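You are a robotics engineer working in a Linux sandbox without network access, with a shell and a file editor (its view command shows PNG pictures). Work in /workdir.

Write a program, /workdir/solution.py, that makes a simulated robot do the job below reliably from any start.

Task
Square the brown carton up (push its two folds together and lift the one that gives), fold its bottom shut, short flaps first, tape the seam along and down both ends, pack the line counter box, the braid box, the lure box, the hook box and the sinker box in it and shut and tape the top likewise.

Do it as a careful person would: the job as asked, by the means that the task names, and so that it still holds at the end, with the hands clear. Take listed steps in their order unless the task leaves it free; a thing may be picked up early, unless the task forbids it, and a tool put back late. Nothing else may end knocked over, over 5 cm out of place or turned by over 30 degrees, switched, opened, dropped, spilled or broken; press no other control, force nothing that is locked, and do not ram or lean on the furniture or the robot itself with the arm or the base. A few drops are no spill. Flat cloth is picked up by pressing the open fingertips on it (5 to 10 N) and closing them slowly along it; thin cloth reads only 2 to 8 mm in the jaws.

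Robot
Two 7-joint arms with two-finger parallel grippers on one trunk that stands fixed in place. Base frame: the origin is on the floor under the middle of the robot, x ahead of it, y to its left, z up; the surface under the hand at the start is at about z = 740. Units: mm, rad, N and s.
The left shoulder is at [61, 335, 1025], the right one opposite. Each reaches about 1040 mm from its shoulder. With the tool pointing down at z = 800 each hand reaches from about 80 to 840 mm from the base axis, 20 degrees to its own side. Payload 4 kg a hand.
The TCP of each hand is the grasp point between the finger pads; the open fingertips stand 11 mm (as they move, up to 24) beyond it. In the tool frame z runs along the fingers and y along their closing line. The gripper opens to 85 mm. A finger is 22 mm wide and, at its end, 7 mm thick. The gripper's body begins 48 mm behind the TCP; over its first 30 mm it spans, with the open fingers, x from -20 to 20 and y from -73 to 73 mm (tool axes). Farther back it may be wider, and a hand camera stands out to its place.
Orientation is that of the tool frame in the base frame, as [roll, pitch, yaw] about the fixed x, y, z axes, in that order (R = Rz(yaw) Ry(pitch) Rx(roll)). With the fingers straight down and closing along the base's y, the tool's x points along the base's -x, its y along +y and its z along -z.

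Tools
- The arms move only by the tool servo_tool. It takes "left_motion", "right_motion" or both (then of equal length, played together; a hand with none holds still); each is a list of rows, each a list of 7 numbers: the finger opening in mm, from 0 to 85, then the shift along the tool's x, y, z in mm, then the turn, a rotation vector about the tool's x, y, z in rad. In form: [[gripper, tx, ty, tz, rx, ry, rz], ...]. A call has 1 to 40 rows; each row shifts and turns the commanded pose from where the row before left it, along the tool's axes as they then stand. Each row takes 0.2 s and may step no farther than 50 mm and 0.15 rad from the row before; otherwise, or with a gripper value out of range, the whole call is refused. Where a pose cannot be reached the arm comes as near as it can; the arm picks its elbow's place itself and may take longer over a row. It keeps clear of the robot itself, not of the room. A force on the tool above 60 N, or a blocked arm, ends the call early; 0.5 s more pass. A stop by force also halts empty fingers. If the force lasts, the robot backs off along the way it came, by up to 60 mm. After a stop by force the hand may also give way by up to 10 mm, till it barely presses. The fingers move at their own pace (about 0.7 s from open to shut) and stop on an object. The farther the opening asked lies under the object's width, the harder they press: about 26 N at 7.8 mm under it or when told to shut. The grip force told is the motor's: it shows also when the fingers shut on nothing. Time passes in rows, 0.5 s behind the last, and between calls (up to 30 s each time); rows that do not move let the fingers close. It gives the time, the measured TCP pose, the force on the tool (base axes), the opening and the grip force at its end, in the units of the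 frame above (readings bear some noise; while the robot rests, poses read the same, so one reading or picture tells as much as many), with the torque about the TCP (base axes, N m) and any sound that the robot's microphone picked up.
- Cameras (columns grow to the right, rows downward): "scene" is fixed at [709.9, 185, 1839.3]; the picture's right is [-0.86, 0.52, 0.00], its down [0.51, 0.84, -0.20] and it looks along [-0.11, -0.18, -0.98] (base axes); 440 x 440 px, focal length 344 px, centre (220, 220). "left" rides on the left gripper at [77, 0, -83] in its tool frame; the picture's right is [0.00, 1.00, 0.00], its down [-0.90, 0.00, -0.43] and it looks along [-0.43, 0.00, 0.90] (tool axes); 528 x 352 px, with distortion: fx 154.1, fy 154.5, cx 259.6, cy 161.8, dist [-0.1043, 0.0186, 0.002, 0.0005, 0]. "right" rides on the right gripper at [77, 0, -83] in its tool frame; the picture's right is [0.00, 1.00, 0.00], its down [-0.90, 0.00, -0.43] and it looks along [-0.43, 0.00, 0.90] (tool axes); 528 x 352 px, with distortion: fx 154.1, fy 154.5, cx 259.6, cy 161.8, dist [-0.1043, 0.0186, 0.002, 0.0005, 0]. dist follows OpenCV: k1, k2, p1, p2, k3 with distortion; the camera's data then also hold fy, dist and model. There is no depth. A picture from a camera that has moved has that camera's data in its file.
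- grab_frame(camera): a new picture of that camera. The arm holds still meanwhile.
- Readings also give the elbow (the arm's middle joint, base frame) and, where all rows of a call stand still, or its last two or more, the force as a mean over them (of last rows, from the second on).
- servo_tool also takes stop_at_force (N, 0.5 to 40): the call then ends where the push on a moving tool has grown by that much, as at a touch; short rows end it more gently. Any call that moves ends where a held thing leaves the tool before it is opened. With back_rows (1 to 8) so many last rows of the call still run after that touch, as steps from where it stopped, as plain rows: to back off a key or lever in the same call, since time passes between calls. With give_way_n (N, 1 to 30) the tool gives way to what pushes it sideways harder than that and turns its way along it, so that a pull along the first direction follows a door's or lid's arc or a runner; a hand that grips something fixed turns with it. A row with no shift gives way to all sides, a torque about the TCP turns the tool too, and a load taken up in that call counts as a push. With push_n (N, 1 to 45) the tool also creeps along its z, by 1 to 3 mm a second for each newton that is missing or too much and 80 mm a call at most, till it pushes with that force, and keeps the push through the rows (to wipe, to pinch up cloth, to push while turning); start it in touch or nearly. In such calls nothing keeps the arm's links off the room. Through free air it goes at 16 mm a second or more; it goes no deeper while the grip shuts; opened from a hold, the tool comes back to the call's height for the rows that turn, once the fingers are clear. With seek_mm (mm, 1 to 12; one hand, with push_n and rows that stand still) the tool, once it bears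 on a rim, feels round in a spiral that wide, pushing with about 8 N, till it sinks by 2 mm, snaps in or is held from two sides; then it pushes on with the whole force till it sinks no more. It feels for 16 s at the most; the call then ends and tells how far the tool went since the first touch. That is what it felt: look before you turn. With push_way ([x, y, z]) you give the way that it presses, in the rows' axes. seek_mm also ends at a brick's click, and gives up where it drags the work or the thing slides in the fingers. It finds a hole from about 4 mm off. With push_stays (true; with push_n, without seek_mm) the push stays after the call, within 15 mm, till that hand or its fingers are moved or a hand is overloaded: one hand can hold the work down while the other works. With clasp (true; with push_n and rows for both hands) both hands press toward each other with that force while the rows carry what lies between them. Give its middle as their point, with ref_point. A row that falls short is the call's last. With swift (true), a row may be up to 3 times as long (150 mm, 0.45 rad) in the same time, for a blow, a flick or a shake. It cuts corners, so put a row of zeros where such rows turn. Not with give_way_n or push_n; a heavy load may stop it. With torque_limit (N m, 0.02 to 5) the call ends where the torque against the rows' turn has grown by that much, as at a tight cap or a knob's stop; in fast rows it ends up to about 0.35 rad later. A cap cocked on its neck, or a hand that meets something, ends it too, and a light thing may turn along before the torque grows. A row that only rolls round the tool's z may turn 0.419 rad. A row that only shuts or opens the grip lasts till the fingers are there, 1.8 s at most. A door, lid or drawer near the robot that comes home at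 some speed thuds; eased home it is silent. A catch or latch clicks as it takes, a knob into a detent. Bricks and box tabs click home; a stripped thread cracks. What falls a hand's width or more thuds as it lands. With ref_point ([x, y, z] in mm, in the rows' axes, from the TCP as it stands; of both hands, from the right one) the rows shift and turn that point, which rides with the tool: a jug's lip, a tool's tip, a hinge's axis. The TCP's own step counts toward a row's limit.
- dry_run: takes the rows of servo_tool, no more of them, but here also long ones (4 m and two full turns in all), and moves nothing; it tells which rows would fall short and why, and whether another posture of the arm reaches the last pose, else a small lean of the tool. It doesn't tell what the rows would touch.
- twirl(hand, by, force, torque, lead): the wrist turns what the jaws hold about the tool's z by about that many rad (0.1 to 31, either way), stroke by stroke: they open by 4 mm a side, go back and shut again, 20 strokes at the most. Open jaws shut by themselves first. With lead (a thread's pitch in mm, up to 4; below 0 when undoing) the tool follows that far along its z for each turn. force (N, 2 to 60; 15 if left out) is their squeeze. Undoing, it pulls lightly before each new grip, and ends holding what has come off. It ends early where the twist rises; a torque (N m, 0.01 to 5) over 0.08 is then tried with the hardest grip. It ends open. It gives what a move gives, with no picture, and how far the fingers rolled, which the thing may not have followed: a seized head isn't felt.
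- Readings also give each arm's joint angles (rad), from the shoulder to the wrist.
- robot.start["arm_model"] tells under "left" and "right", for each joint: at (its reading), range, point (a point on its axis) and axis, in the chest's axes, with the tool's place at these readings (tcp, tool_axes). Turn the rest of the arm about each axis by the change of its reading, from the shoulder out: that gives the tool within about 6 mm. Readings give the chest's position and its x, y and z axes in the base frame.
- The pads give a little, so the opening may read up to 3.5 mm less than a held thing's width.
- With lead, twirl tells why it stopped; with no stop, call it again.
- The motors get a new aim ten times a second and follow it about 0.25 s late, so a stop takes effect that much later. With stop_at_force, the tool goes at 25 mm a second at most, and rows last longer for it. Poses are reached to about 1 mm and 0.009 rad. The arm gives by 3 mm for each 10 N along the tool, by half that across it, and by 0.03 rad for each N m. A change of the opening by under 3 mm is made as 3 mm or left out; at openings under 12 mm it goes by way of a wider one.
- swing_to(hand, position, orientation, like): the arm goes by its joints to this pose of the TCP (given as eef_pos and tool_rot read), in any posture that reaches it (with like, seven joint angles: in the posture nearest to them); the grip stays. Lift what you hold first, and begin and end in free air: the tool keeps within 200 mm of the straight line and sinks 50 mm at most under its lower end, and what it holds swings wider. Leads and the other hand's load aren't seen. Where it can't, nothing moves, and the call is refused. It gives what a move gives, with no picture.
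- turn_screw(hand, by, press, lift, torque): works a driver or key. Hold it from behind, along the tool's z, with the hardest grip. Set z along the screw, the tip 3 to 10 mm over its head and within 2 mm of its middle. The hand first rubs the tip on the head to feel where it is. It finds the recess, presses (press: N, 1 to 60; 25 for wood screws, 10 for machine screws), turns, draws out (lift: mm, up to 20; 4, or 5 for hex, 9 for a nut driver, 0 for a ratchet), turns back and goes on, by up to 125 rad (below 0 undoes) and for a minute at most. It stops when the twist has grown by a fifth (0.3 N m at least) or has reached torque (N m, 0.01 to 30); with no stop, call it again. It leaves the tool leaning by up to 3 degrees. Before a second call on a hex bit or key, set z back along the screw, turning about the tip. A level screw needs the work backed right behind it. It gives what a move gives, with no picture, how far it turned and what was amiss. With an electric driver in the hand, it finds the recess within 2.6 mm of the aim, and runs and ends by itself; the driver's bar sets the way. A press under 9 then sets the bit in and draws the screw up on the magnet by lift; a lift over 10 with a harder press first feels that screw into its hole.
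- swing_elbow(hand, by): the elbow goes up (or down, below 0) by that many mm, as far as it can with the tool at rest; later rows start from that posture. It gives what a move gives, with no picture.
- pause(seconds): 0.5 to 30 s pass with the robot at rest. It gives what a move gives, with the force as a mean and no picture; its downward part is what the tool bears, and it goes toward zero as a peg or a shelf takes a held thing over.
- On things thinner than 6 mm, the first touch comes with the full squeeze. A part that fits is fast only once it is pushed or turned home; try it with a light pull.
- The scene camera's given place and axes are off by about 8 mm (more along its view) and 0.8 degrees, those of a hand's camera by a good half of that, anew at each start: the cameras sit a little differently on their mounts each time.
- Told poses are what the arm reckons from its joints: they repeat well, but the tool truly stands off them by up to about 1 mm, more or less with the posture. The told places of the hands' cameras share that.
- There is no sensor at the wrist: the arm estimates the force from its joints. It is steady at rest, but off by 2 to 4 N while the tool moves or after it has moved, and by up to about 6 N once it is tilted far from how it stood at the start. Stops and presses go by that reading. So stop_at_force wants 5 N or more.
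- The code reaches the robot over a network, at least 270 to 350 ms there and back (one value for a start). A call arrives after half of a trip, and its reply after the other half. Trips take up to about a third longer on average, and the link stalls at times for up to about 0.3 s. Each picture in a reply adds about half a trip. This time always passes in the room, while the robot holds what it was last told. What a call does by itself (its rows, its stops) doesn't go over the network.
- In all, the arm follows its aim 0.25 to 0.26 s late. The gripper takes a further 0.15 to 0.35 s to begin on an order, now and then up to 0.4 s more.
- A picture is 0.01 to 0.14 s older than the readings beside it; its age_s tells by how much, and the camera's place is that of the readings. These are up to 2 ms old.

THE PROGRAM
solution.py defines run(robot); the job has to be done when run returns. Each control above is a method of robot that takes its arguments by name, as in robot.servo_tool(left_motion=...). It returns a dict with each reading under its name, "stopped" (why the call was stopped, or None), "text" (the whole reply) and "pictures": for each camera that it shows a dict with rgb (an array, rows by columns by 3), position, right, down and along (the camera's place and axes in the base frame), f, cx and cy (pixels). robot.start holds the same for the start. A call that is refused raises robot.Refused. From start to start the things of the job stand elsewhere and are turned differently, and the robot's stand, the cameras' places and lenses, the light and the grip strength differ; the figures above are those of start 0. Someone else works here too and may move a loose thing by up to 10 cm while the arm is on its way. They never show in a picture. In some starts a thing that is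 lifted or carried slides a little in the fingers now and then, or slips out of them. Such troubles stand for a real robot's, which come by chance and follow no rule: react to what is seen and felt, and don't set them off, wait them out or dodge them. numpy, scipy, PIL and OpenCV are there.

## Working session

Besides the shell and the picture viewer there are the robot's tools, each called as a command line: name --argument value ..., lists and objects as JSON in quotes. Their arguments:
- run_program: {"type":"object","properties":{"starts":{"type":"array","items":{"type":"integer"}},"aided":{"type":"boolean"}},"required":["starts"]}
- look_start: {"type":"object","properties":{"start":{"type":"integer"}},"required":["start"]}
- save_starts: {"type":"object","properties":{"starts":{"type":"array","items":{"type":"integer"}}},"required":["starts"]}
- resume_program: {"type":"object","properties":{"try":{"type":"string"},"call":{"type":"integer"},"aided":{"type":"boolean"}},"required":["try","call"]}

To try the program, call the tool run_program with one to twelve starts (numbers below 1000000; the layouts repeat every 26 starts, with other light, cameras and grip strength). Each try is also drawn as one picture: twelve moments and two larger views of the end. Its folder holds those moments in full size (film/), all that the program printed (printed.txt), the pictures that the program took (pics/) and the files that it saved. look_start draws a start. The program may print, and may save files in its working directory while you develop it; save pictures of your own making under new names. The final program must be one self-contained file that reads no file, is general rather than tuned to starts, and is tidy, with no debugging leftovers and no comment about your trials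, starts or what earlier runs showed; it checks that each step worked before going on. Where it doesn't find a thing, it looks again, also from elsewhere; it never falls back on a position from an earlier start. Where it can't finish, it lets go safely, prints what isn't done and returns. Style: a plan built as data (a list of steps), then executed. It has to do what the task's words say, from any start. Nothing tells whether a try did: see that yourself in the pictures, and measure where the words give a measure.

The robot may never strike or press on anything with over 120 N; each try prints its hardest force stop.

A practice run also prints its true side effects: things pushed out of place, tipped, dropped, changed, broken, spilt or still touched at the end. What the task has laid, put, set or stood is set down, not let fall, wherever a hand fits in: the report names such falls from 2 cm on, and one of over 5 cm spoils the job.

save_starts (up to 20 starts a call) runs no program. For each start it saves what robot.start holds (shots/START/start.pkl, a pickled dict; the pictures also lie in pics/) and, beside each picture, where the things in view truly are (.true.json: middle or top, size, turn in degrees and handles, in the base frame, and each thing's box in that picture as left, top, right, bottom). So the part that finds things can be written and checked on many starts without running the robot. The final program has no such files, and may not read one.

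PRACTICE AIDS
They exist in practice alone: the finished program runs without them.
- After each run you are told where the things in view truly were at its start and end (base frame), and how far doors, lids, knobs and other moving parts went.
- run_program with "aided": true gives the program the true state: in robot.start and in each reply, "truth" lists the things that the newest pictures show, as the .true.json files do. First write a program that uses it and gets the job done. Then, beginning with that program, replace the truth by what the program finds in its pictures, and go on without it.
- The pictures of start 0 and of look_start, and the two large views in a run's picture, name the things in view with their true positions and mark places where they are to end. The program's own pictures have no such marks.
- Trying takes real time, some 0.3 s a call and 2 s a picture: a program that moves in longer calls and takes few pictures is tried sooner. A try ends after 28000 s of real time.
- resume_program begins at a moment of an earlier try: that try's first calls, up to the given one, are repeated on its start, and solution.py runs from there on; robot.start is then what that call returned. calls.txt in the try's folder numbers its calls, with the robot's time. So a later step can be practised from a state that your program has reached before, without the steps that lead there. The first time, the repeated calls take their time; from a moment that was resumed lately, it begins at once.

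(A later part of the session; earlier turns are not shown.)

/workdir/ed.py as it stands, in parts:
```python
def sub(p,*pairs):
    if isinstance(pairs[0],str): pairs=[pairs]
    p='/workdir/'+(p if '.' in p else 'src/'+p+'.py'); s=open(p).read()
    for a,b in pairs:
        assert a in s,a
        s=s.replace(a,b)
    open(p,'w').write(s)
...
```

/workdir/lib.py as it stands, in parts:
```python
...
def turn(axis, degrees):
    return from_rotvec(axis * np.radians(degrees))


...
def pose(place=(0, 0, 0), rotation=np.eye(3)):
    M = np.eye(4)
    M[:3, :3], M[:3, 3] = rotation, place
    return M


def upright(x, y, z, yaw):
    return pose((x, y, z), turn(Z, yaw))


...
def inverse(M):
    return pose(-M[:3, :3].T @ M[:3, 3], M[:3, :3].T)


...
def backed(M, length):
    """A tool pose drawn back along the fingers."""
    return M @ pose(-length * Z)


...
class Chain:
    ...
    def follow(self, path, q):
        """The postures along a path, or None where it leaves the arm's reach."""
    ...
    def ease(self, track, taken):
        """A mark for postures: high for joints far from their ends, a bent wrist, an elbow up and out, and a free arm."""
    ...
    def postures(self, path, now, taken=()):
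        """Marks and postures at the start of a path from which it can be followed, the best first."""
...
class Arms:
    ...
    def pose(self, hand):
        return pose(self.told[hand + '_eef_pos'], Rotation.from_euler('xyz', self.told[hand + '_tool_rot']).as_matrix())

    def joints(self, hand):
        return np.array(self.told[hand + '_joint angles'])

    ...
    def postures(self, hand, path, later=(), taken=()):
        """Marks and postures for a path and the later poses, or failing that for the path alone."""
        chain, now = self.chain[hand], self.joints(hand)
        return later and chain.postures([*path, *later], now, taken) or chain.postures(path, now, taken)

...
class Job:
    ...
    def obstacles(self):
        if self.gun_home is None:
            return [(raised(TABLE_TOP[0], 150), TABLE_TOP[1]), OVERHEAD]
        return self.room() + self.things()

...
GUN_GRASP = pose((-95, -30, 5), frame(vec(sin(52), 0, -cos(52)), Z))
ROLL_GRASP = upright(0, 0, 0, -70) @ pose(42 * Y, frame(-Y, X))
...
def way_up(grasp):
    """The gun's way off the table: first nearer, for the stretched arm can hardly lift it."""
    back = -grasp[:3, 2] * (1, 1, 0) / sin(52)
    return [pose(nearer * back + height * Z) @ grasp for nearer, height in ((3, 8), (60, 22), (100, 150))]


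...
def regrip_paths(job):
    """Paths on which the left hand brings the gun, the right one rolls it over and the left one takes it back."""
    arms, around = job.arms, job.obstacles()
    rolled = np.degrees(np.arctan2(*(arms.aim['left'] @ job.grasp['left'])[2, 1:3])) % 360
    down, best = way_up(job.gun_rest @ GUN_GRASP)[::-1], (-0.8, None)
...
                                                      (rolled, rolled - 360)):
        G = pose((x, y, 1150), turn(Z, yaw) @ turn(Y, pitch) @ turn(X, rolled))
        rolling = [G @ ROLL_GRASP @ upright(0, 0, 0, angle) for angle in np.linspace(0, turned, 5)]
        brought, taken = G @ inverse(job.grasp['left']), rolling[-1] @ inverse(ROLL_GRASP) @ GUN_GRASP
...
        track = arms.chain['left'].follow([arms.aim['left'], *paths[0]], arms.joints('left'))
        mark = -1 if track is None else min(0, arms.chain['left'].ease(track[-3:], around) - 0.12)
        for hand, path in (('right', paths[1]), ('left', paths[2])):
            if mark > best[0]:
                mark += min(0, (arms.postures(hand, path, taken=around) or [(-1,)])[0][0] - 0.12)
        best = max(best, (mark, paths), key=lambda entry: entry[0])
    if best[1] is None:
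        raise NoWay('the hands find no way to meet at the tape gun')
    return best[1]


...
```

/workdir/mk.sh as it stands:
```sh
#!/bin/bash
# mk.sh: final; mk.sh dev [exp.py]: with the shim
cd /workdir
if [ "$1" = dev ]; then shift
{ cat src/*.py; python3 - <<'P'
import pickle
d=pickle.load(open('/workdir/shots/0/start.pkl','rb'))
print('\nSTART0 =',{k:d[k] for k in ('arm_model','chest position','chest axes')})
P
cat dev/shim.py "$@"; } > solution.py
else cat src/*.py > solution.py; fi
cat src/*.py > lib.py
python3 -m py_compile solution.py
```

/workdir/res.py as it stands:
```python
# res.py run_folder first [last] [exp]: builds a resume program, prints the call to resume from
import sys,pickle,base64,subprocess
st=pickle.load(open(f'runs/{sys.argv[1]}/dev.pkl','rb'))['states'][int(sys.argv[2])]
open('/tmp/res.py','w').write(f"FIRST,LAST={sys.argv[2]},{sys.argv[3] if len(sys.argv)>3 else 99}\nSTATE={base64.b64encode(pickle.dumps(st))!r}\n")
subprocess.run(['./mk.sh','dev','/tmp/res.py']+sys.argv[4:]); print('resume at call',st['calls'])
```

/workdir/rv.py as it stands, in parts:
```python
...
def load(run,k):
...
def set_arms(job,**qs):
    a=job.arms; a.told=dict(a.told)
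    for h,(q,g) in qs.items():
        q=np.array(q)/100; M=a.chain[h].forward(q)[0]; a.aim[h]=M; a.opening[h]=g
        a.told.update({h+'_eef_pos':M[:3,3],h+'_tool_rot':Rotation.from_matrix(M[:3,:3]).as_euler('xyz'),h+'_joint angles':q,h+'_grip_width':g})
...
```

```bash
cd /workdir; echo "DROPS=[(840,220,850,-50,20,140)]; GUN_OVERRIDE=False" > /tmp/d.py && python res.py 053_start124 5 4 dev/drop3.py /tmp/d.py
```

```text
resume at call 92
```

resume_program --try "053_start124" --call 92 --aided true

```text
start 124: the program ran to its end; ended at 349 s after 43 calls; force stops 0; side effects: pc gun is still touched; picture: runs/065_start124/film.png
truly, at the start (base frame, mm): line counter box middle [509.0, -200.0, 760.0], turned -169.0 degrees; brown carton inside top [631.0, 177.0, 818.0], turned -128.0 degrees; braid box middle [463.0, -115.0, 758.0], turned -142.0 degrees; lure box middle [400.0, -64.0, 754.0], turned -141.0 degrees; hook box middle [308.0, -52.0, 752.0], turned -41.0 degrees; sinker box middle [326.0, 43.0, 754.0], turned -110.0 degrees; brown carton left bottom flap middle [621.0, 229.0, 748.0], turned to 0.0 degrees (shut 90.0, open 0.0); brown carton front bottom flap middle [596.0, 204.0, 742.0], turned to 0.0 degrees (shut 90.0, open 0.0); brown carton back top flap middle [646.0, -23.0, 751.0], turned to 0.0 degrees (shut 90.0, open 0.0); brown carton back wall middle [575.0, 31.0, 751.0], turned to 178.0 degrees (shut 90.0, open 0.0); brown carton back bottom flap middle [505.0, 85.0, 751.0], turned to 0.0 degrees (shut 90.0, open 0.0); brown carton left wall middle [688.0, 178.0, 748.0], turned to 2.0 degrees (shut 90.0, open 0.0); carton leaflet middle [787.0, -250.0, 825.0], turned -142.0 degrees; brown carton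 front top flap middle [737.0, 96.0, 742.0], turned to 0.0 degrees (shut 90.0, open 0.0); brown carton left top flap middle [755.0, 126.0, 748.0], turned to 0.0 degrees (shut 90.0, open 0.0)
truly, at the end (base frame, mm): brown carton middle [502.0, 97.0, 866.0], turned -85.0 degrees; line counter box middle [509.0, -200.0, 760.0], turned -169.0 degrees; brown carton inside top [579.0, 104.0, 911.0], turned -85.0 degrees; braid box middle [463.0, -115.0, 758.0], turned -142.0 degrees; lure box middle [400.0, -64.0, 754.0], turned -141.0 degrees; hook box middle [308.0, -52.0, 752.0], turned -41.0 degrees; sinker box middle [326.0, 43.0, 754.0], turned -110.0 degrees; red tape gun middle [587.0, 68.0, 1149.0], turned -50.0 degrees; brown carton front bottom flap middle [503.0, 97.0, 955.0], turned to 0.1 degrees (shut 90.0, open 0.0); brown carton back bottom flap middle [656.0, 100.0, 955.0], turned to -0.2 degrees (shut 90.0, open 0.0); brown carton left bottom flap middle [570.0, 210.0, 951.0], turned to -0.0 degrees (shut 90.0, open 0.0); brown carton right bottom flap middle [589.0, -13.0, 951.0], turned to -0.0 degrees (shut 90.0, open 0.0); brown carton left wall middle [570.0, 210.0, 866.0], turned to 86.0 degrees (shut 90.0, open 0.0); brown carton back wall middle [656.0, 100.0, 866.0], turned to 94.0 degrees (shut 90.0, open 0.0); brown carton right wall middle [589.0, -13.0, 866.0], turned to 86.0 degrees (shut 90.0, open 0.0); brown carton front top flap middle [503.0, 97.0, 778.0], turned to 0.1 degrees (shut 90.0, open 0.0)
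truly, parts that move: brown carton left bottom flap turns from 90 (shut) to 0 (open) degrees: 0 at the start, 0 to 0 on the way, -0 at the end; brown carton front bottom flap turns from 90 (shut) to 0 (open) degrees: 0 at the start, 0 to 0.1 on the way, 0.1 at the end; brown carton back top flap turns from 90 (shut) to 0 (open) degrees: 0 at the start, 0 to 0 on the way, 0 at the end; brown carton back wall turns from 90 (shut) to 0 (open) degrees: 178 at the start, 94 to 178 on the way, 94 at the end; brown carton back bottom flap turns from 90 (shut) to 0 (open) degrees: 0 at the start, -0.2 to 0 on the way, -0.2 at the end; brown carton left wall turns from 90 (shut) to 0 (open) degrees: 2 at the start, 2 to 86 on the way, 86 at the end; brown carton front top flap turns from 90 (shut) to 0 (open) degrees: 0 at the start, 0 to 0.1 on the way, 0.1 at the end; brown carton left top flap turns from 90 (shut) to 0 (open) degrees: 0 at the start, 0 to 0 on the way, -0 at the end
FAILED step -1 NoWay('the right arm finds no way to [ 645.  -94. 1150.]')
```

```bash
cd /workdir && r=$(ls runs | tail -1); grep -v "gun truth" runs/$r/log.txt | cut -c1-170 | tail -70
```

```text
94 228s servo park R 370 -426 1021 F 1 0 0 g54.3 q[-150 50 -67 193 -60 133 229]  
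==== 50 drop (840, 220, 850, -50, 20, 140)
96 234s servo lift_gun L 839 172 841 F -2 -1 1 g59.9 q[2 103 6 125 168 -60 -123]  
  SEE tape gun #0  0s a68 56 [882.1 135.2 -42.1] err [ 4.8 -2.2  0.  -1.1  0. ]
99 238s servo lift_gun L 872 146 807 F -2 -1 2 g59.9 q[7 116 9 108 171 -59 -133]  
100 240s servo lift_gun L 904 116 772 F -2 -1 1 g59.9 q[13 129 14 87 176 -60 -148]  
101 242s servo lift_gun L 904 116 772 F -2 -0 1 g23.2 q[13 129 14 87 176 -60 -148]  
  SEE held #1 tape gun [-0.7  0.2  2.7 -1.7 -0.2 -0.9] 73 29 None
103 249s servo lift_gun L 831 182 924 F -2 -1 -2 g23.5 q[5 89 15 126 181 -70 -143]  
105 256s servo drop L 794 308 982 F -2 -4 -0 g23.2 q[16 118 64 174 37 -174 183]  
106 263s servo drop L 793 308 862 F -1 -2 -1 g23.2 q[12 144 56 161 27 -182 191]  
107 266s servo let_go L 792 308 862 F -1 -2 1 g85.1 q[12 143 56 161 27 -182 191]  
108 268s servo drop L 740 334 1001 F -2 -3 4 g85.1 q[14 113 71 192 44 -190 182]  
110 273s servo drop L 711 517 959 F -1 -1 1 g84.8 q[-45 112 59 62 189 -178 -125]  
112 277s servo drop R 712 -78 957 F -0 1 0 g54.3 q[-14 82 -45 130 -52 72 139]  
117 283s servo park R 372 -426 1020 F 0 -1 0 g54.3 q[-151 51 -68 192 -59 132 227]  
  SEE tape gun att2 #3  24s a57 41 [ 761.1  347.6  309.4] err [  6.   -0.4   0.4   0.4 176. ]
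122 312s servo lift_gun L 722 396 831 F -2 -1 1 g59.9 q[-24 106 46 142 157 -130 -81]  
  SEE tape gun att2 #4  0s a54 38 [ 768.5  357.3  308. ] err [   5.2    1.     0.4    1.   175. ]
125 315s servo lift_gun L 758 371 800 F -3 0 2 g59.9 q[-21 116 43 128 155 -126 -87]  
126 318s servo lift_gun L 786 334 769 F -3 -2 3 g59.9 q[-15 123 42 120 149 -120 -90]  
127 321s servo lift_gun L 786 335 770 F -3 -1 2 g22.1 q[-15 123 42 120 149 -120 -90]  
  SEE held #5 tape gun None 16 0 None
129 327s servo lift_gun L 722 418 920 F -1 0 -2 g22.1 q[-25 95 52 133 168 -140 -99]  
131 340s servo regrip_gun L 563 122 1156 F -2 -1 -1 g22.1 q[52 11 52 178 214 -85 -175]  
133 344s servo pass_gun R 371 -426 1151 F -1 -0 -1 g85.1 q[-156 30 -72 169 -68 167 206]  
135 348s servo pass_gun R 371 -426 1281 F 0 -2 -1 g85.1 q[-155 24 -71 133 -80 196 178]  
Traceback (most recent call last):
  File "solution.py", line 2368, in run
    extra(job); print('done',Dev.step)
    ~~~~~^^^^^
  File "solution.py", line 2404, in extra
    LOG('==== 50 drop',d); drop(job,*d)
                           ~~~~^^^^^^^^
  File "solution.py", line 2400, in drop
    restore_gun(job)
    ~~~~~~~~~~~^^^^^
  File "solution.py", line 1775, in restore_gun
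    regrip_gun(job)
    ~~~~~~~~~~^^^^^
  File "solution.py", line 1742, in regrip_gun
    pass_gun(job, 'right', rolling, ROLL_GRASP)
    ~~~~~~~~^^^^^^^^^^^^^^^^^^^^^^^^^^^^^^^^^^^
  File "solution.py", line 1727, in pass_gun
    arms.travel(hand, path)
    ~~~~~~~~~~~^^^^^^^^^^^^
  File "solution.py", line 449, in travel
    raise NoWay('the %s arm finds no way to %s' % (hand, path[0][:3, 3].round()))
<run_path>.NoWay: the right arm finds no way to [ 645.  -94. 1150.]
```

```bash
cd /workdir && cat > t_meet.py <<'E'
from rv import *
job,V,l=load('065',5); g=job.gun; arms=job.arms
set_arms(job,left=([-25,95,52,133,168,-140,-99],22),right=([-151,51,-68,192,-59,132,227],85))
print(arms.chain['right'].low,arms.chain['right'].high)
around=job.obstacles()
rolled = np.degrees(np.arctan2(*(arms.aim['left'] @ job.grasp['left'])[2, 1:3])) % 360; print(rolled, inverse(job.grasp['left']))
down=way_up(job.gun_rest @ GUN_GRASP)[::-1]
for yaw, pitch, x, y in itertools.product((-50,-70, -90, -110), (0, 25), (680, 600), (30, -50)):
  out=[]
  for turned in (rolled, rolled - 360):
    G = pose((x, y, 1150), turn(Z, yaw) @ turn(Y, pitch) @ turn(X, rolled))
    rolling = [G @ ROLL_GRASP @ upright(0, 0, 0, angle) for angle in np.linspace(0, turned, 5)]
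    brought, taken = G @ inverse(job.grasp['left']), rolling[-1] @ inverse(ROLL_GRASP) @ GUN_GRASP
    paths = [brought, backed(brought, 150)], [backed(rolling[0], 90), *rolling, backed(rolling[-1], 90)], [backed(taken, 150), taken, *down]
    track = arms.chain['left'].follow([arms.aim['left'], *paths[0]], arms.joints('left'))
    out+=[-1 if track is None else arms.chain['left'].ease(track[-3:], around)]+[(arms.postures(h,p, taken=around) or [(-1,)])[0][0] for h,p in (('right',paths[1]),('left',paths[2]))]
  print(yaw,pitch,x,y,(100*np.array(out)).round())
E
python t_meet.py
```

```text
[-3.1 -2.2 -3.1  0.  -3.1 -2.  -3.1] [3.1 2.2 3.1 2.5 3.1 2.  3.1]
179.64411905038654 [[  0.6  -0.    0.8 -95. ]
 [  0.    1.   -0.  -30. ]
 [ -0.8   0.    0.6  -5. ]
 [  0.    0.    0.    1. ]]
-50 0 680 30 [  35. -100. -100.   35. -100. -100.]
-50 0 680 -50 [  35. -100.   -5.   35. -100.   -5.]
-50 0 600 30 [ 35. -45.   4.  35. -43.   4.]
-50 0 600 -50 [  35. -111.   12.   35.  -91.   12.]
-50 25 680 30 [-100 -100 -100 -100 -100 -100]
-50 25 680 -50 [-100 -100 -100 -100 -100 -100]
-50 25 600 30 [ -65.  -12. -100.  -65.  -34. -100.]
-50 25 600 -50 [ -63.  -66. -100.  -63.  -72. -100.]
-70 0 680 30 [  28.    4. -100.   28.  -13. -100.]
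-70 0 680 -50 [  35.  -41. -100.   35.  -58. -100.]
-70 0 600 30 [  32.   26. -100.   32.   10. -100.]
-70 0 600 -50 [  35.    0. -100.   35.  -18. -100.]
-70 25 680 30 [-100.   15. -100. -100.  -14. -100.]
-70 25 680 -50 [-100.  -20. -100. -100.  -53. -100.]
-70 25 600 30 [-100.   19. -100. -100.  -14. -100.]
-70 25 600 -50 [-100.   18. -100. -100.  -13. -100.]
-90 0 680 30 [-100.   27. -100. -100.   12. -100.]
-90 0 680 -50 [-100.   28. -100. -100.   11. -100.]
-90 0 600 30 [   3.   27. -100.    3.   12. -100.]
-90 0 600 -50 [   8.   28. -100.    8.   11. -100.]
-90 25 680 30 [-100.   18. -100. -100.  -29. -100.]
-90 25 680 -50 [-100.   20. -100. -100.  -25. -100.]
-90 25 600 30 [-100.   16. -100. -100.  -22. -100.]
-90 25 600 -50 [-100.   19. -100. -100.  -23. -100.]
-110 0 680 30 [-100.   22. -100. -100.   19. -100.]
-110 0 680 -50 [-100.   24. -100. -100.   13. -100.]
-110 0 600 30 [-100.    1. -100. -100.   -3. -100.]
-110 0 600 -50 [-100.    6. -100. -100.    1. -100.]
-110 25 680 30 [-100.   -6. -100. -100.  -10. -100.]
-110 25 680 -50 [-100.    6. -100. -100.    0. -100.]
-110 25 600 30 [-100.  -24. -100. -100.  -25. -100.]
-110 25 600 -50 [-100.  -13. -100. -100.  -23. -100.]
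```

```bash
cd /workdir && sed -i 's/(0, 25), (680, 600), (30, -50))/(-15, -30), (680, 600), (30, -50))/' t_meet.py && python t_meet.py
```

```text
[-3.1 -2.2 -3.1  0.  -3.1 -2.  -3.1] [3.1 2.2 3.1 2.5 3.1 2.  3.1]
179.64411905038654 [[  0.6  -0.    0.8 -95. ]
 [  0.    1.   -0.  -30. ]
 [ -0.8   0.    0.6  -5. ]
 [  0.    0.    0.    1. ]]
-50 -15 680 30 [  35. -100.   -2.   35. -100.   -2.]
-50 -15 680 -50 [  35. -100.   21.   35. -100.   21.]
-50 -15 600 30 [  35. -100.   -0.   35.  -37.   -0.]
-50 -15 600 -50 [  35. -100.   21.   35.  -91.   21.]
-50 -30 680 30 [  35. -100.   11.   35. -100.   11.]
-50 -30 680 -50 [  29. -100.   17.   29. -100.   17.]
-50 -30 600 30 [  15. -100.   11.   15.  -16.   11.]
-50 -30 600 -50 [   7. -100.   16.    7. -100.   16.]
-70 -15 680 30 [  35.   -0. -100.   35.    2. -100.]
-70 -15 680 -50 [  35.  -43. -100.   35.  -42. -100.]
-70 -15 600 30 [  34.   25. -100.   34.   16. -100.]
-70 -15 600 -50 [ 35.   9. -15.  35.  -7. -15.]
-70 -30 680 30 [  31.   -5. -100.   31.   18. -100.]
-70 -30 680 -50 [  35.  -25. -100.   35.  -13. -100.]
-70 -30 600 30 [27. 14. -5. 27. 20. -5.]
-70 -30 600 -50 [35. 18. 11. 35. 19. 11.]
-90 -15 680 30 [-100.   27. -100. -100.   25. -100.]
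-90 -15 680 -50 [  14.   28. -100.   14.   21. -100.]
-90 -15 600 30 [   3.   27. -100.    3.   17. -100.]
-90 -15 600 -50 [  17.   28. -100.   17.   17. -100.]
-90 -30 680 30 [   3.    1. -100.    3.   25. -100.]
-90 -30 680 -50 [  17.    8. -100.   17.   24. -100.]
-90 -30 600 30 [   4.    6. -100.    4.   28. -100.]
-90 -30 600 -50 [  17.   16. -100.   17.   28. -100.]
-110 -15 680 30 [-100.   21. -100. -100.   17. -100.]
-110 -15 680 -50 [-100.   26. -100. -100.   15. -100.]
-110 -15 600 30 [-100.   21. -100. -100.   17. -100.]
-110 -15 600 -50 [-100.   26. -100. -100.   15. -100.]
-110 -30 680 30 [-100.  -11. -100. -100.   18. -100.]
-110 -30 680 -50 [-100.   -5. -100. -100.   22. -100.]
-110 -30 600 30 [-100.  -11. -100. -100.   16. -100.]
-110 -30 600 -50 [-100.   -1. -100. -100.   19. -100.]
```

```bash
cd /workdir && python - <<'E'
from ed import sub
sub('src/70_shut.py',"""    for yaw, pitch, x, y, turned in itertools.product((-70, -90, -110, -50, -130), (0, 25), (680, 600, 760), (30, -50),
                                                      (rolled, rolled - 360)):""","""    for yaw, pitch, x, y, turned in itertools.product((-70, -90, -110, -50), (-30, 0, 25), (600, 680, 520), (-50, 30, -120),
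                                                      (rolled, rolled - 360)):""")
E
cat src/*.py > lib.py; (timeout 550 python t_drop.py 1 8 7 "[2]" > /tmp/a.txt 2>&1 &  timeout 550 python t_drop.py 2 10 7 "[1,1,3]" > /tmp/b.txt 2>&1; wait); cat /tmp/a.txt /tmp/b.txt | cut -c1-260;  python res.py 053_start124 5 4 dev/drop3.py /tmp/d.py
```

```text
12 att 2 [922. 145. -25.] car [650.  90.  95.] sw 0 30s
13 att 2 [748. 231. -56.] car [610.  20.  80.] sw 1 35s
2 att 2 [882. 137. -58.] car [640.  70.  90.] sw 1 6s
0 att 2 [789. 239. -57.] car [600. 140. 110.] sw 2 7s
7 att 2 [807. 305. -45.] car [630.  90.  95.] sw 1 6s
3 att 2 [713. 350. -76.] car [520.  90.  95.] sw 2 26s
22 att 2 [781. 383. -86.] car [620.  90.  95.] [obst 69 other 810 load 99 marks []] TROUBLE the left arm finds no way to [781. 372. 877.] in ['restore_gun:1772', 'lift_gun:1642', 'travel:80'] sw 1 6s
4 att 2 [868. 286. -57.] car [620.  90.  95.] sw 1 6s
21 att 1 [851. 219. -42.] car [660.  70.  90.] sw 3 28s
5 att 1 [758. 296. -90.] car [620. 110. 100.] sw 5 21s lift_gun l hand-thing -8; lift_gun l table 0;
9 att 1 [729. 316. -74.] car [560. 160. 110.] sw 0 17s
22 att 3 [807. 354. -57.] car [620.  90.  95.] sw 3 11s
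15 att 1 [772. 207. -55.] car [630.  90.  95.] sw 2 18s lift_gun l hand-thing -8; lift_gun l table -0;
11 att 1 [856. 106. -13.] car [640.  40.  85.] sw 1 31s lift_gun l hand-thing -9; lift_gun l table -3;
19 att 1 [783. 299. -66.] car [660.  90.  95.] sw 0 18s
18 att 3 [832. 242. -80.] car [600. 120. 105.] [obst 73 other 795 load 99 marks []] TROUBLE the left arm finds no way to [823. 295. 866.] in ['restore_gun:1772', 'lift_gun:1642', 'travel:80'] sw 1 7s
25 att 1 [751. 282. -81.] car [660. 100. 100.] sw 5 29s pass_gun limit q7 3;
24 att 1 [741. 134. -70.] car [600.   0.  75.] sw 1 33s
resume at call 92
```

resume_program --try "053_start124" --call 92 --aided true

```text
start 124: the program ran to its end; ended at 429 s after 67 calls; force stops 0; side effects: none; picture: runs/066_start124/film.png
truly, at the start (base frame, mm): line counter box middle [509.0, -200.0, 760.0], turned -169.0 degrees; brown carton inside top [631.0, 177.0, 818.0], turned -128.0 degrees; braid box middle [463.0, -115.0, 758.0], turned -142.0 degrees; lure box middle [400.0, -64.0, 754.0], turned -141.0 degrees; hook box middle [308.0, -52.0, 752.0], turned -41.0 degrees; sinker box middle [326.0, 43.0, 754.0], turned -110.0 degrees; brown carton left bottom flap middle [621.0, 229.0, 748.0], turned to 0.0 degrees (shut 90.0, open 0.0); brown carton front bottom flap middle [596.0, 204.0, 742.0], turned to 0.0 degrees (shut 90.0, open 0.0); brown carton back top flap middle [646.0, -23.0, 751.0], turned to 0.0 degrees (shut 90.0, open 0.0); brown carton back wall middle [575.0, 31.0, 751.0], turned to 178.0 degrees (shut 90.0, open 0.0); brown carton back bottom flap middle [505.0, 85.0, 751.0], turned to 0.0 degrees (shut 90.0, open 0.0); brown carton left wall middle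 [688.0, 178.0, 748.0], turned to 2.0 degrees (shut 90.0, open 0.0); carton leaflet middle [787.0, -250.0, 825.0], turned -142.0 degrees; brown carton front top flap middle [737.0, 96.0, 742.0], turned to 0.0 degrees (shut 90.0, open 0.0); brown carton left top flap middle [755.0, 126.0, 748.0], turned to 0.0 degrees (shut 90.0, open 0.0)
truly, at the end (base frame, mm): brown carton middle [502.0, 97.0, 866.0], turned -85.0 degrees; line counter box middle [509.0, -200.0, 760.0], turned -169.0 degrees; brown carton inside top [579.0, 104.0, 911.0], turned -85.0 degrees; braid box middle [463.0, -115.0, 758.0], turned -142.0 degrees; lure box middle [400.0, -64.0, 754.0], turned -141.0 degrees; hook box middle [308.0, -52.0, 752.0], turned -41.0 degrees; sinker box middle [326.0, 43.0, 754.0], turned -110.0 degrees; red tape gun middle [962.0, 88.0, 769.0], turned -42.0 degrees; brown carton back wall middle [656.0, 100.0, 866.0], turned to 94.0 degrees (shut 90.0, open 0.0); brown carton back top flap middle [656.0, 100.0, 778.0], turned to 0.0 degrees (shut 90.0, open 0.0); axle collar middle [1020.0, 262.0, 759.0], turned -45.0 degrees; brown carton back bottom flap middle [656.0, 100.0, 955.0], turned to -0.2 degrees (shut 90.0, open 0.0); felt washer middle [1068.0, 214.0, 764.0], turned -45.0 degrees; clip-on line counter middle [1002.0, 353.0, 768.0], turned -135.0 degrees; brass spacer middle [1056.0, 298.0, 756.0], turned -45.0 degrees; brown carton left wall middle [570.0, 210.0, 866.0], turned to 86.0 degrees (shut 90.0, open 0.0)
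truly, parts that move: brown carton left bottom flap turns from 90 (shut) to 0 (open) degrees: 0 at the start, 0 to 0 on the way, -0 at the end; brown carton front bottom flap turns from 90 (shut) to 0 (open) degrees: 0 at the start, 0 to 0.1 on the way, 0.1 at the end; brown carton back top flap turns from 90 (shut) to 0 (open) degrees: 0 at the start, 0 to 0 on the way, 0 at the end; brown carton back wall turns from 90 (shut) to 0 (open) degrees: 178 at the start, 94 to 178 on the way, 94 at the end; brown carton back bottom flap turns from 90 (shut) to 0 (open) degrees: 0 at the start, -0.2 to 0 on the way, -0.2 at the end; brown carton left wall turns from 90 (shut) to 0 (open) degrees: 2 at the start, 2 to 86 on the way, 86 at the end; brown carton front top flap turns from 90 (shut) to 0 (open) degrees: 0 at the start, 0 to 0.1 on the way, 0.1 at the end; brown carton left top flap turns from 90 (shut) to 0 (open) degrees: 0 at the start, 0 to 0 on the way, -0 at the end
done -1
```

```bash
cd /workdir && r=$(ls runs | tail -1); grep -v "gun truth" runs/$r/log.txt | cut -c1-170 | tail -n +15 | head -50
```

```text
112 276s servo drop R 712 -76 957 F -0 -1 -1 g54.3 q[-14 82 -45 129 -52 73 138]  
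117 282s servo park R 372 -425 1021 F 1 0 0 g54.3 q[-150 50 -68 193 -60 132 227]  
  SEE tape gun att2 #3  23s a57 41 [ 747.7  347.2  312.8] err [   4.6    0.6    0.3    0.8  176. ]
122 311s servo lift_gun L 706 394 831 F -3 -1 0 g60.5 q[-25 101 42 154 154 -123 -75]  
  SEE tape gun att2 #4  0s a61 38 [ 753.6  357.   311.3] err [   4.8    2.1    0.3    0.3  176. ]
125 313s servo lift_gun L 742 371 800 F -2 -1 2 g60.5 q[-21 111 41 141 151 -121 -80]  
126 316s servo lift_gun L 772 336 769 F -2 -2 2 g60.5 q[-16 119 37 133 146 -114 -83]  
127 319s servo lift_gun L 773 337 769 F -2 -1 2 g22.1 q[-16 118 38 133 146 -114 -83]  
  SEE held #5 tape gun None 15 0 None
129 326s servo lift_gun L 704 414 919 F -3 -2 -2 g22.1 q[-26 88 48 147 167 -133 -93]  
131 351s servo regrip_gun L 601 40 1108 F -1 -2 -2 g22.1 q[14 56 20 184 137 -133 -77]  
133 356s servo pass_gun R 594 -167 1214 F 1 -1 -1 g85.1 q[-27 56 -12 110 -101 164 32]  
134 361s servo pass_gun R 599 -87 1171 F 0 -0 -0 g85.1 q[-14 56 -15 123 -102 143 36]  
135 364s servo pass_gun R 598 -87 1172 F -1 -1 0 g54.0 q[-14 56 -15 123 -102 143 36]  
136 366s servo let_go L 600 40 1109 F -1 -1 3 g85.1 q[14 56 20 184 136 -132 -77]  
  SEE held #6 tape gun None 7 0 None
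138 374s servo pass_gun L 550 180 1129 F -2 -1 2 g85.1 q[-10 48 34 192 160 -161 -77]  
139 382s servo regrip_gun R 599 -86 1170 F 0 1 -1 g54.0 q[-60 84 -123 122 -23 110 306]  
140 385s swing pass_gun L 590 191 1246 F -3 -1 2 g85.1 q[-11 39 33 161 161 -161 -77]  
141 388s swing pass_gun L 511 125 1228 F -2 0 1 g85.1 q[-43 66 -69 103 242 -172 -110]  
142 390s swing pass_gun L 636 183 1142 F -2 -2 1 g85.1 q[-43 103 -66 77 238 -173 -108]  
144 398s servo pass_gun L 608 40 1109 F -1 1 0 g85.1 q[-30 96 -69 110 233 -138 -96]  
145 400s servo pass_gun L 607 40 1108 F -3 2 -0 g22.1 q[-30 96 -69 110 233 -138 -96]  
146 403s servo let_go R 598 -87 1171 F 0 -0 -1 g85.1 q[-60 84 -124 122 -24 110 306]  
  SEE held #7 tape gun [-0.1  0.5 -0.7 -1.9 -0.3 -1.3] 62 26 None
148 408s servo pass_gun R 594 -167 1213 F -0 1 -2 g85.1 q[-73 94 -151 108 0 130 291]  
150 412s servo park R 370 -426 1021 F 2 1 0 g85.1 q[-176 70 -113 192 -37 117 199]  
152 417s servo lay_gun_down L 832 183 924 F -3 -1 1 g22.1 q[-19 93 -33 124 231 -48 -167]  
  SEE held #8 tape gun [-1.5  0.1  0.6 -2.2 -0.2 -1. ] 71 24 None
154 422s servo lay_gun_down L 904 116 781 F -1 -2 2 g22.1 q[-3 130 -29 87 228 -42 -166]  
155 424s servo lay_gun_down L 906 115 774 F -3 -2 2 g22.1 q[-3 132 -29 85 228 -42 -165]  
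156 426s servo let_go L 906 115 772 F -2 -1 1 g59.9 q[-3 132 -30 85 228 -42 -164]  
157 428s servo lay_gun_down L 840 172 840 F -2 -1 -0 g59.9 q[-24 111 -48 124 227 -32 -148]  
  SEE tape gun #9  0s a67 59 [883.8 133.5 -42.9] err [ 5.1 -1.3  0.  -0.9  0. ]
```

```bash
cd /workdir && cp -r src bak/src_0103a && ./mk.sh dev && cat all.sh && cat an.py && (nohup bash all.sh > /tmp/all.txt 2>&1 &)
```

```text
export OMP_NUM_THREADS=1; cat src/*.py > lib.py
(python fake.py 0 1 2 3 4 5 6 7 8 9 10 11 12 > /tmp/a.txt &  python fake.py 13 14 15 16 17 18 19 20 21 22 23 24 25 > /tmp/b.txt; wait); cat /tmp/a.txt /tmp/b.txt | cut -c1-220
# an.py run...: the oddities of runs
import sys,re,glob
for r in sys.argv[1:]:
  for d in sorted(glob.glob(f'runs/{r}*')):
    print('##',d[5:],open(d+'/printed.txt').read().strip().split('\n')[-1][:100]); step=0; T={}; t=0; out=[]; ref={}
    for l in open(d+'/log.txt'):
        l=re.sub(r' q\[[^]]*\]','',l.rstrip()).replace(' servo','').replace('stopped in ','').replace('the force on the tool changed','force').replace(' g0.0','')
        if l.startswith('===='): step=int(l.split()[1]); T[step]=t; continue
        m=re.match(r'\d+ (\d+)s',l)
        if m: t=int(m.group(1))
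        F=[sum(int(x)**2 for x in f)**.5 for f in re.findall(r' F (-?\d+) (-?\d+) (-?\d+)',l)]
        if 'REFUSED' in l or ' dry ' in l: ref[step]=ref.get(step,0)+1; continue
        e=re.search(r'SEE (?!carton|held).*err \[([^]]*)\]',l); big=e and max(abs(float(x)) for x in e.group(1).split()[:4])>5
        c=re.search(r'SEE carton.*err \[([^]]*)\]',l); badc=c and (max(abs(float(x)) for x in c.group(1).split())>4 or 'BAD' in l and step not in (7,16))
        if 'STOP' in l or 'LIKE' in l or badc or big or 'FAIL' in l or 'False' in l or 'thud' in l or 'out of reach' in l or (F and max(F)>(26 if step==3 else 17)) or re.search(r'SEE held #\d+ [a-z ]+ None',l): out.append('%d| %s'%(step,l.strip()[:135]))
    k=sorted(T); print('  secs',' '.join('%d:%d'%(a,(T[b] if b else t)-T[a]) for a,b in zip(k,k[1:]+[None])),'refused',ref)
    print('\n'.join(out[:14]+(['...']+out[-3:] if len(out)>17 else out[14:])))
```

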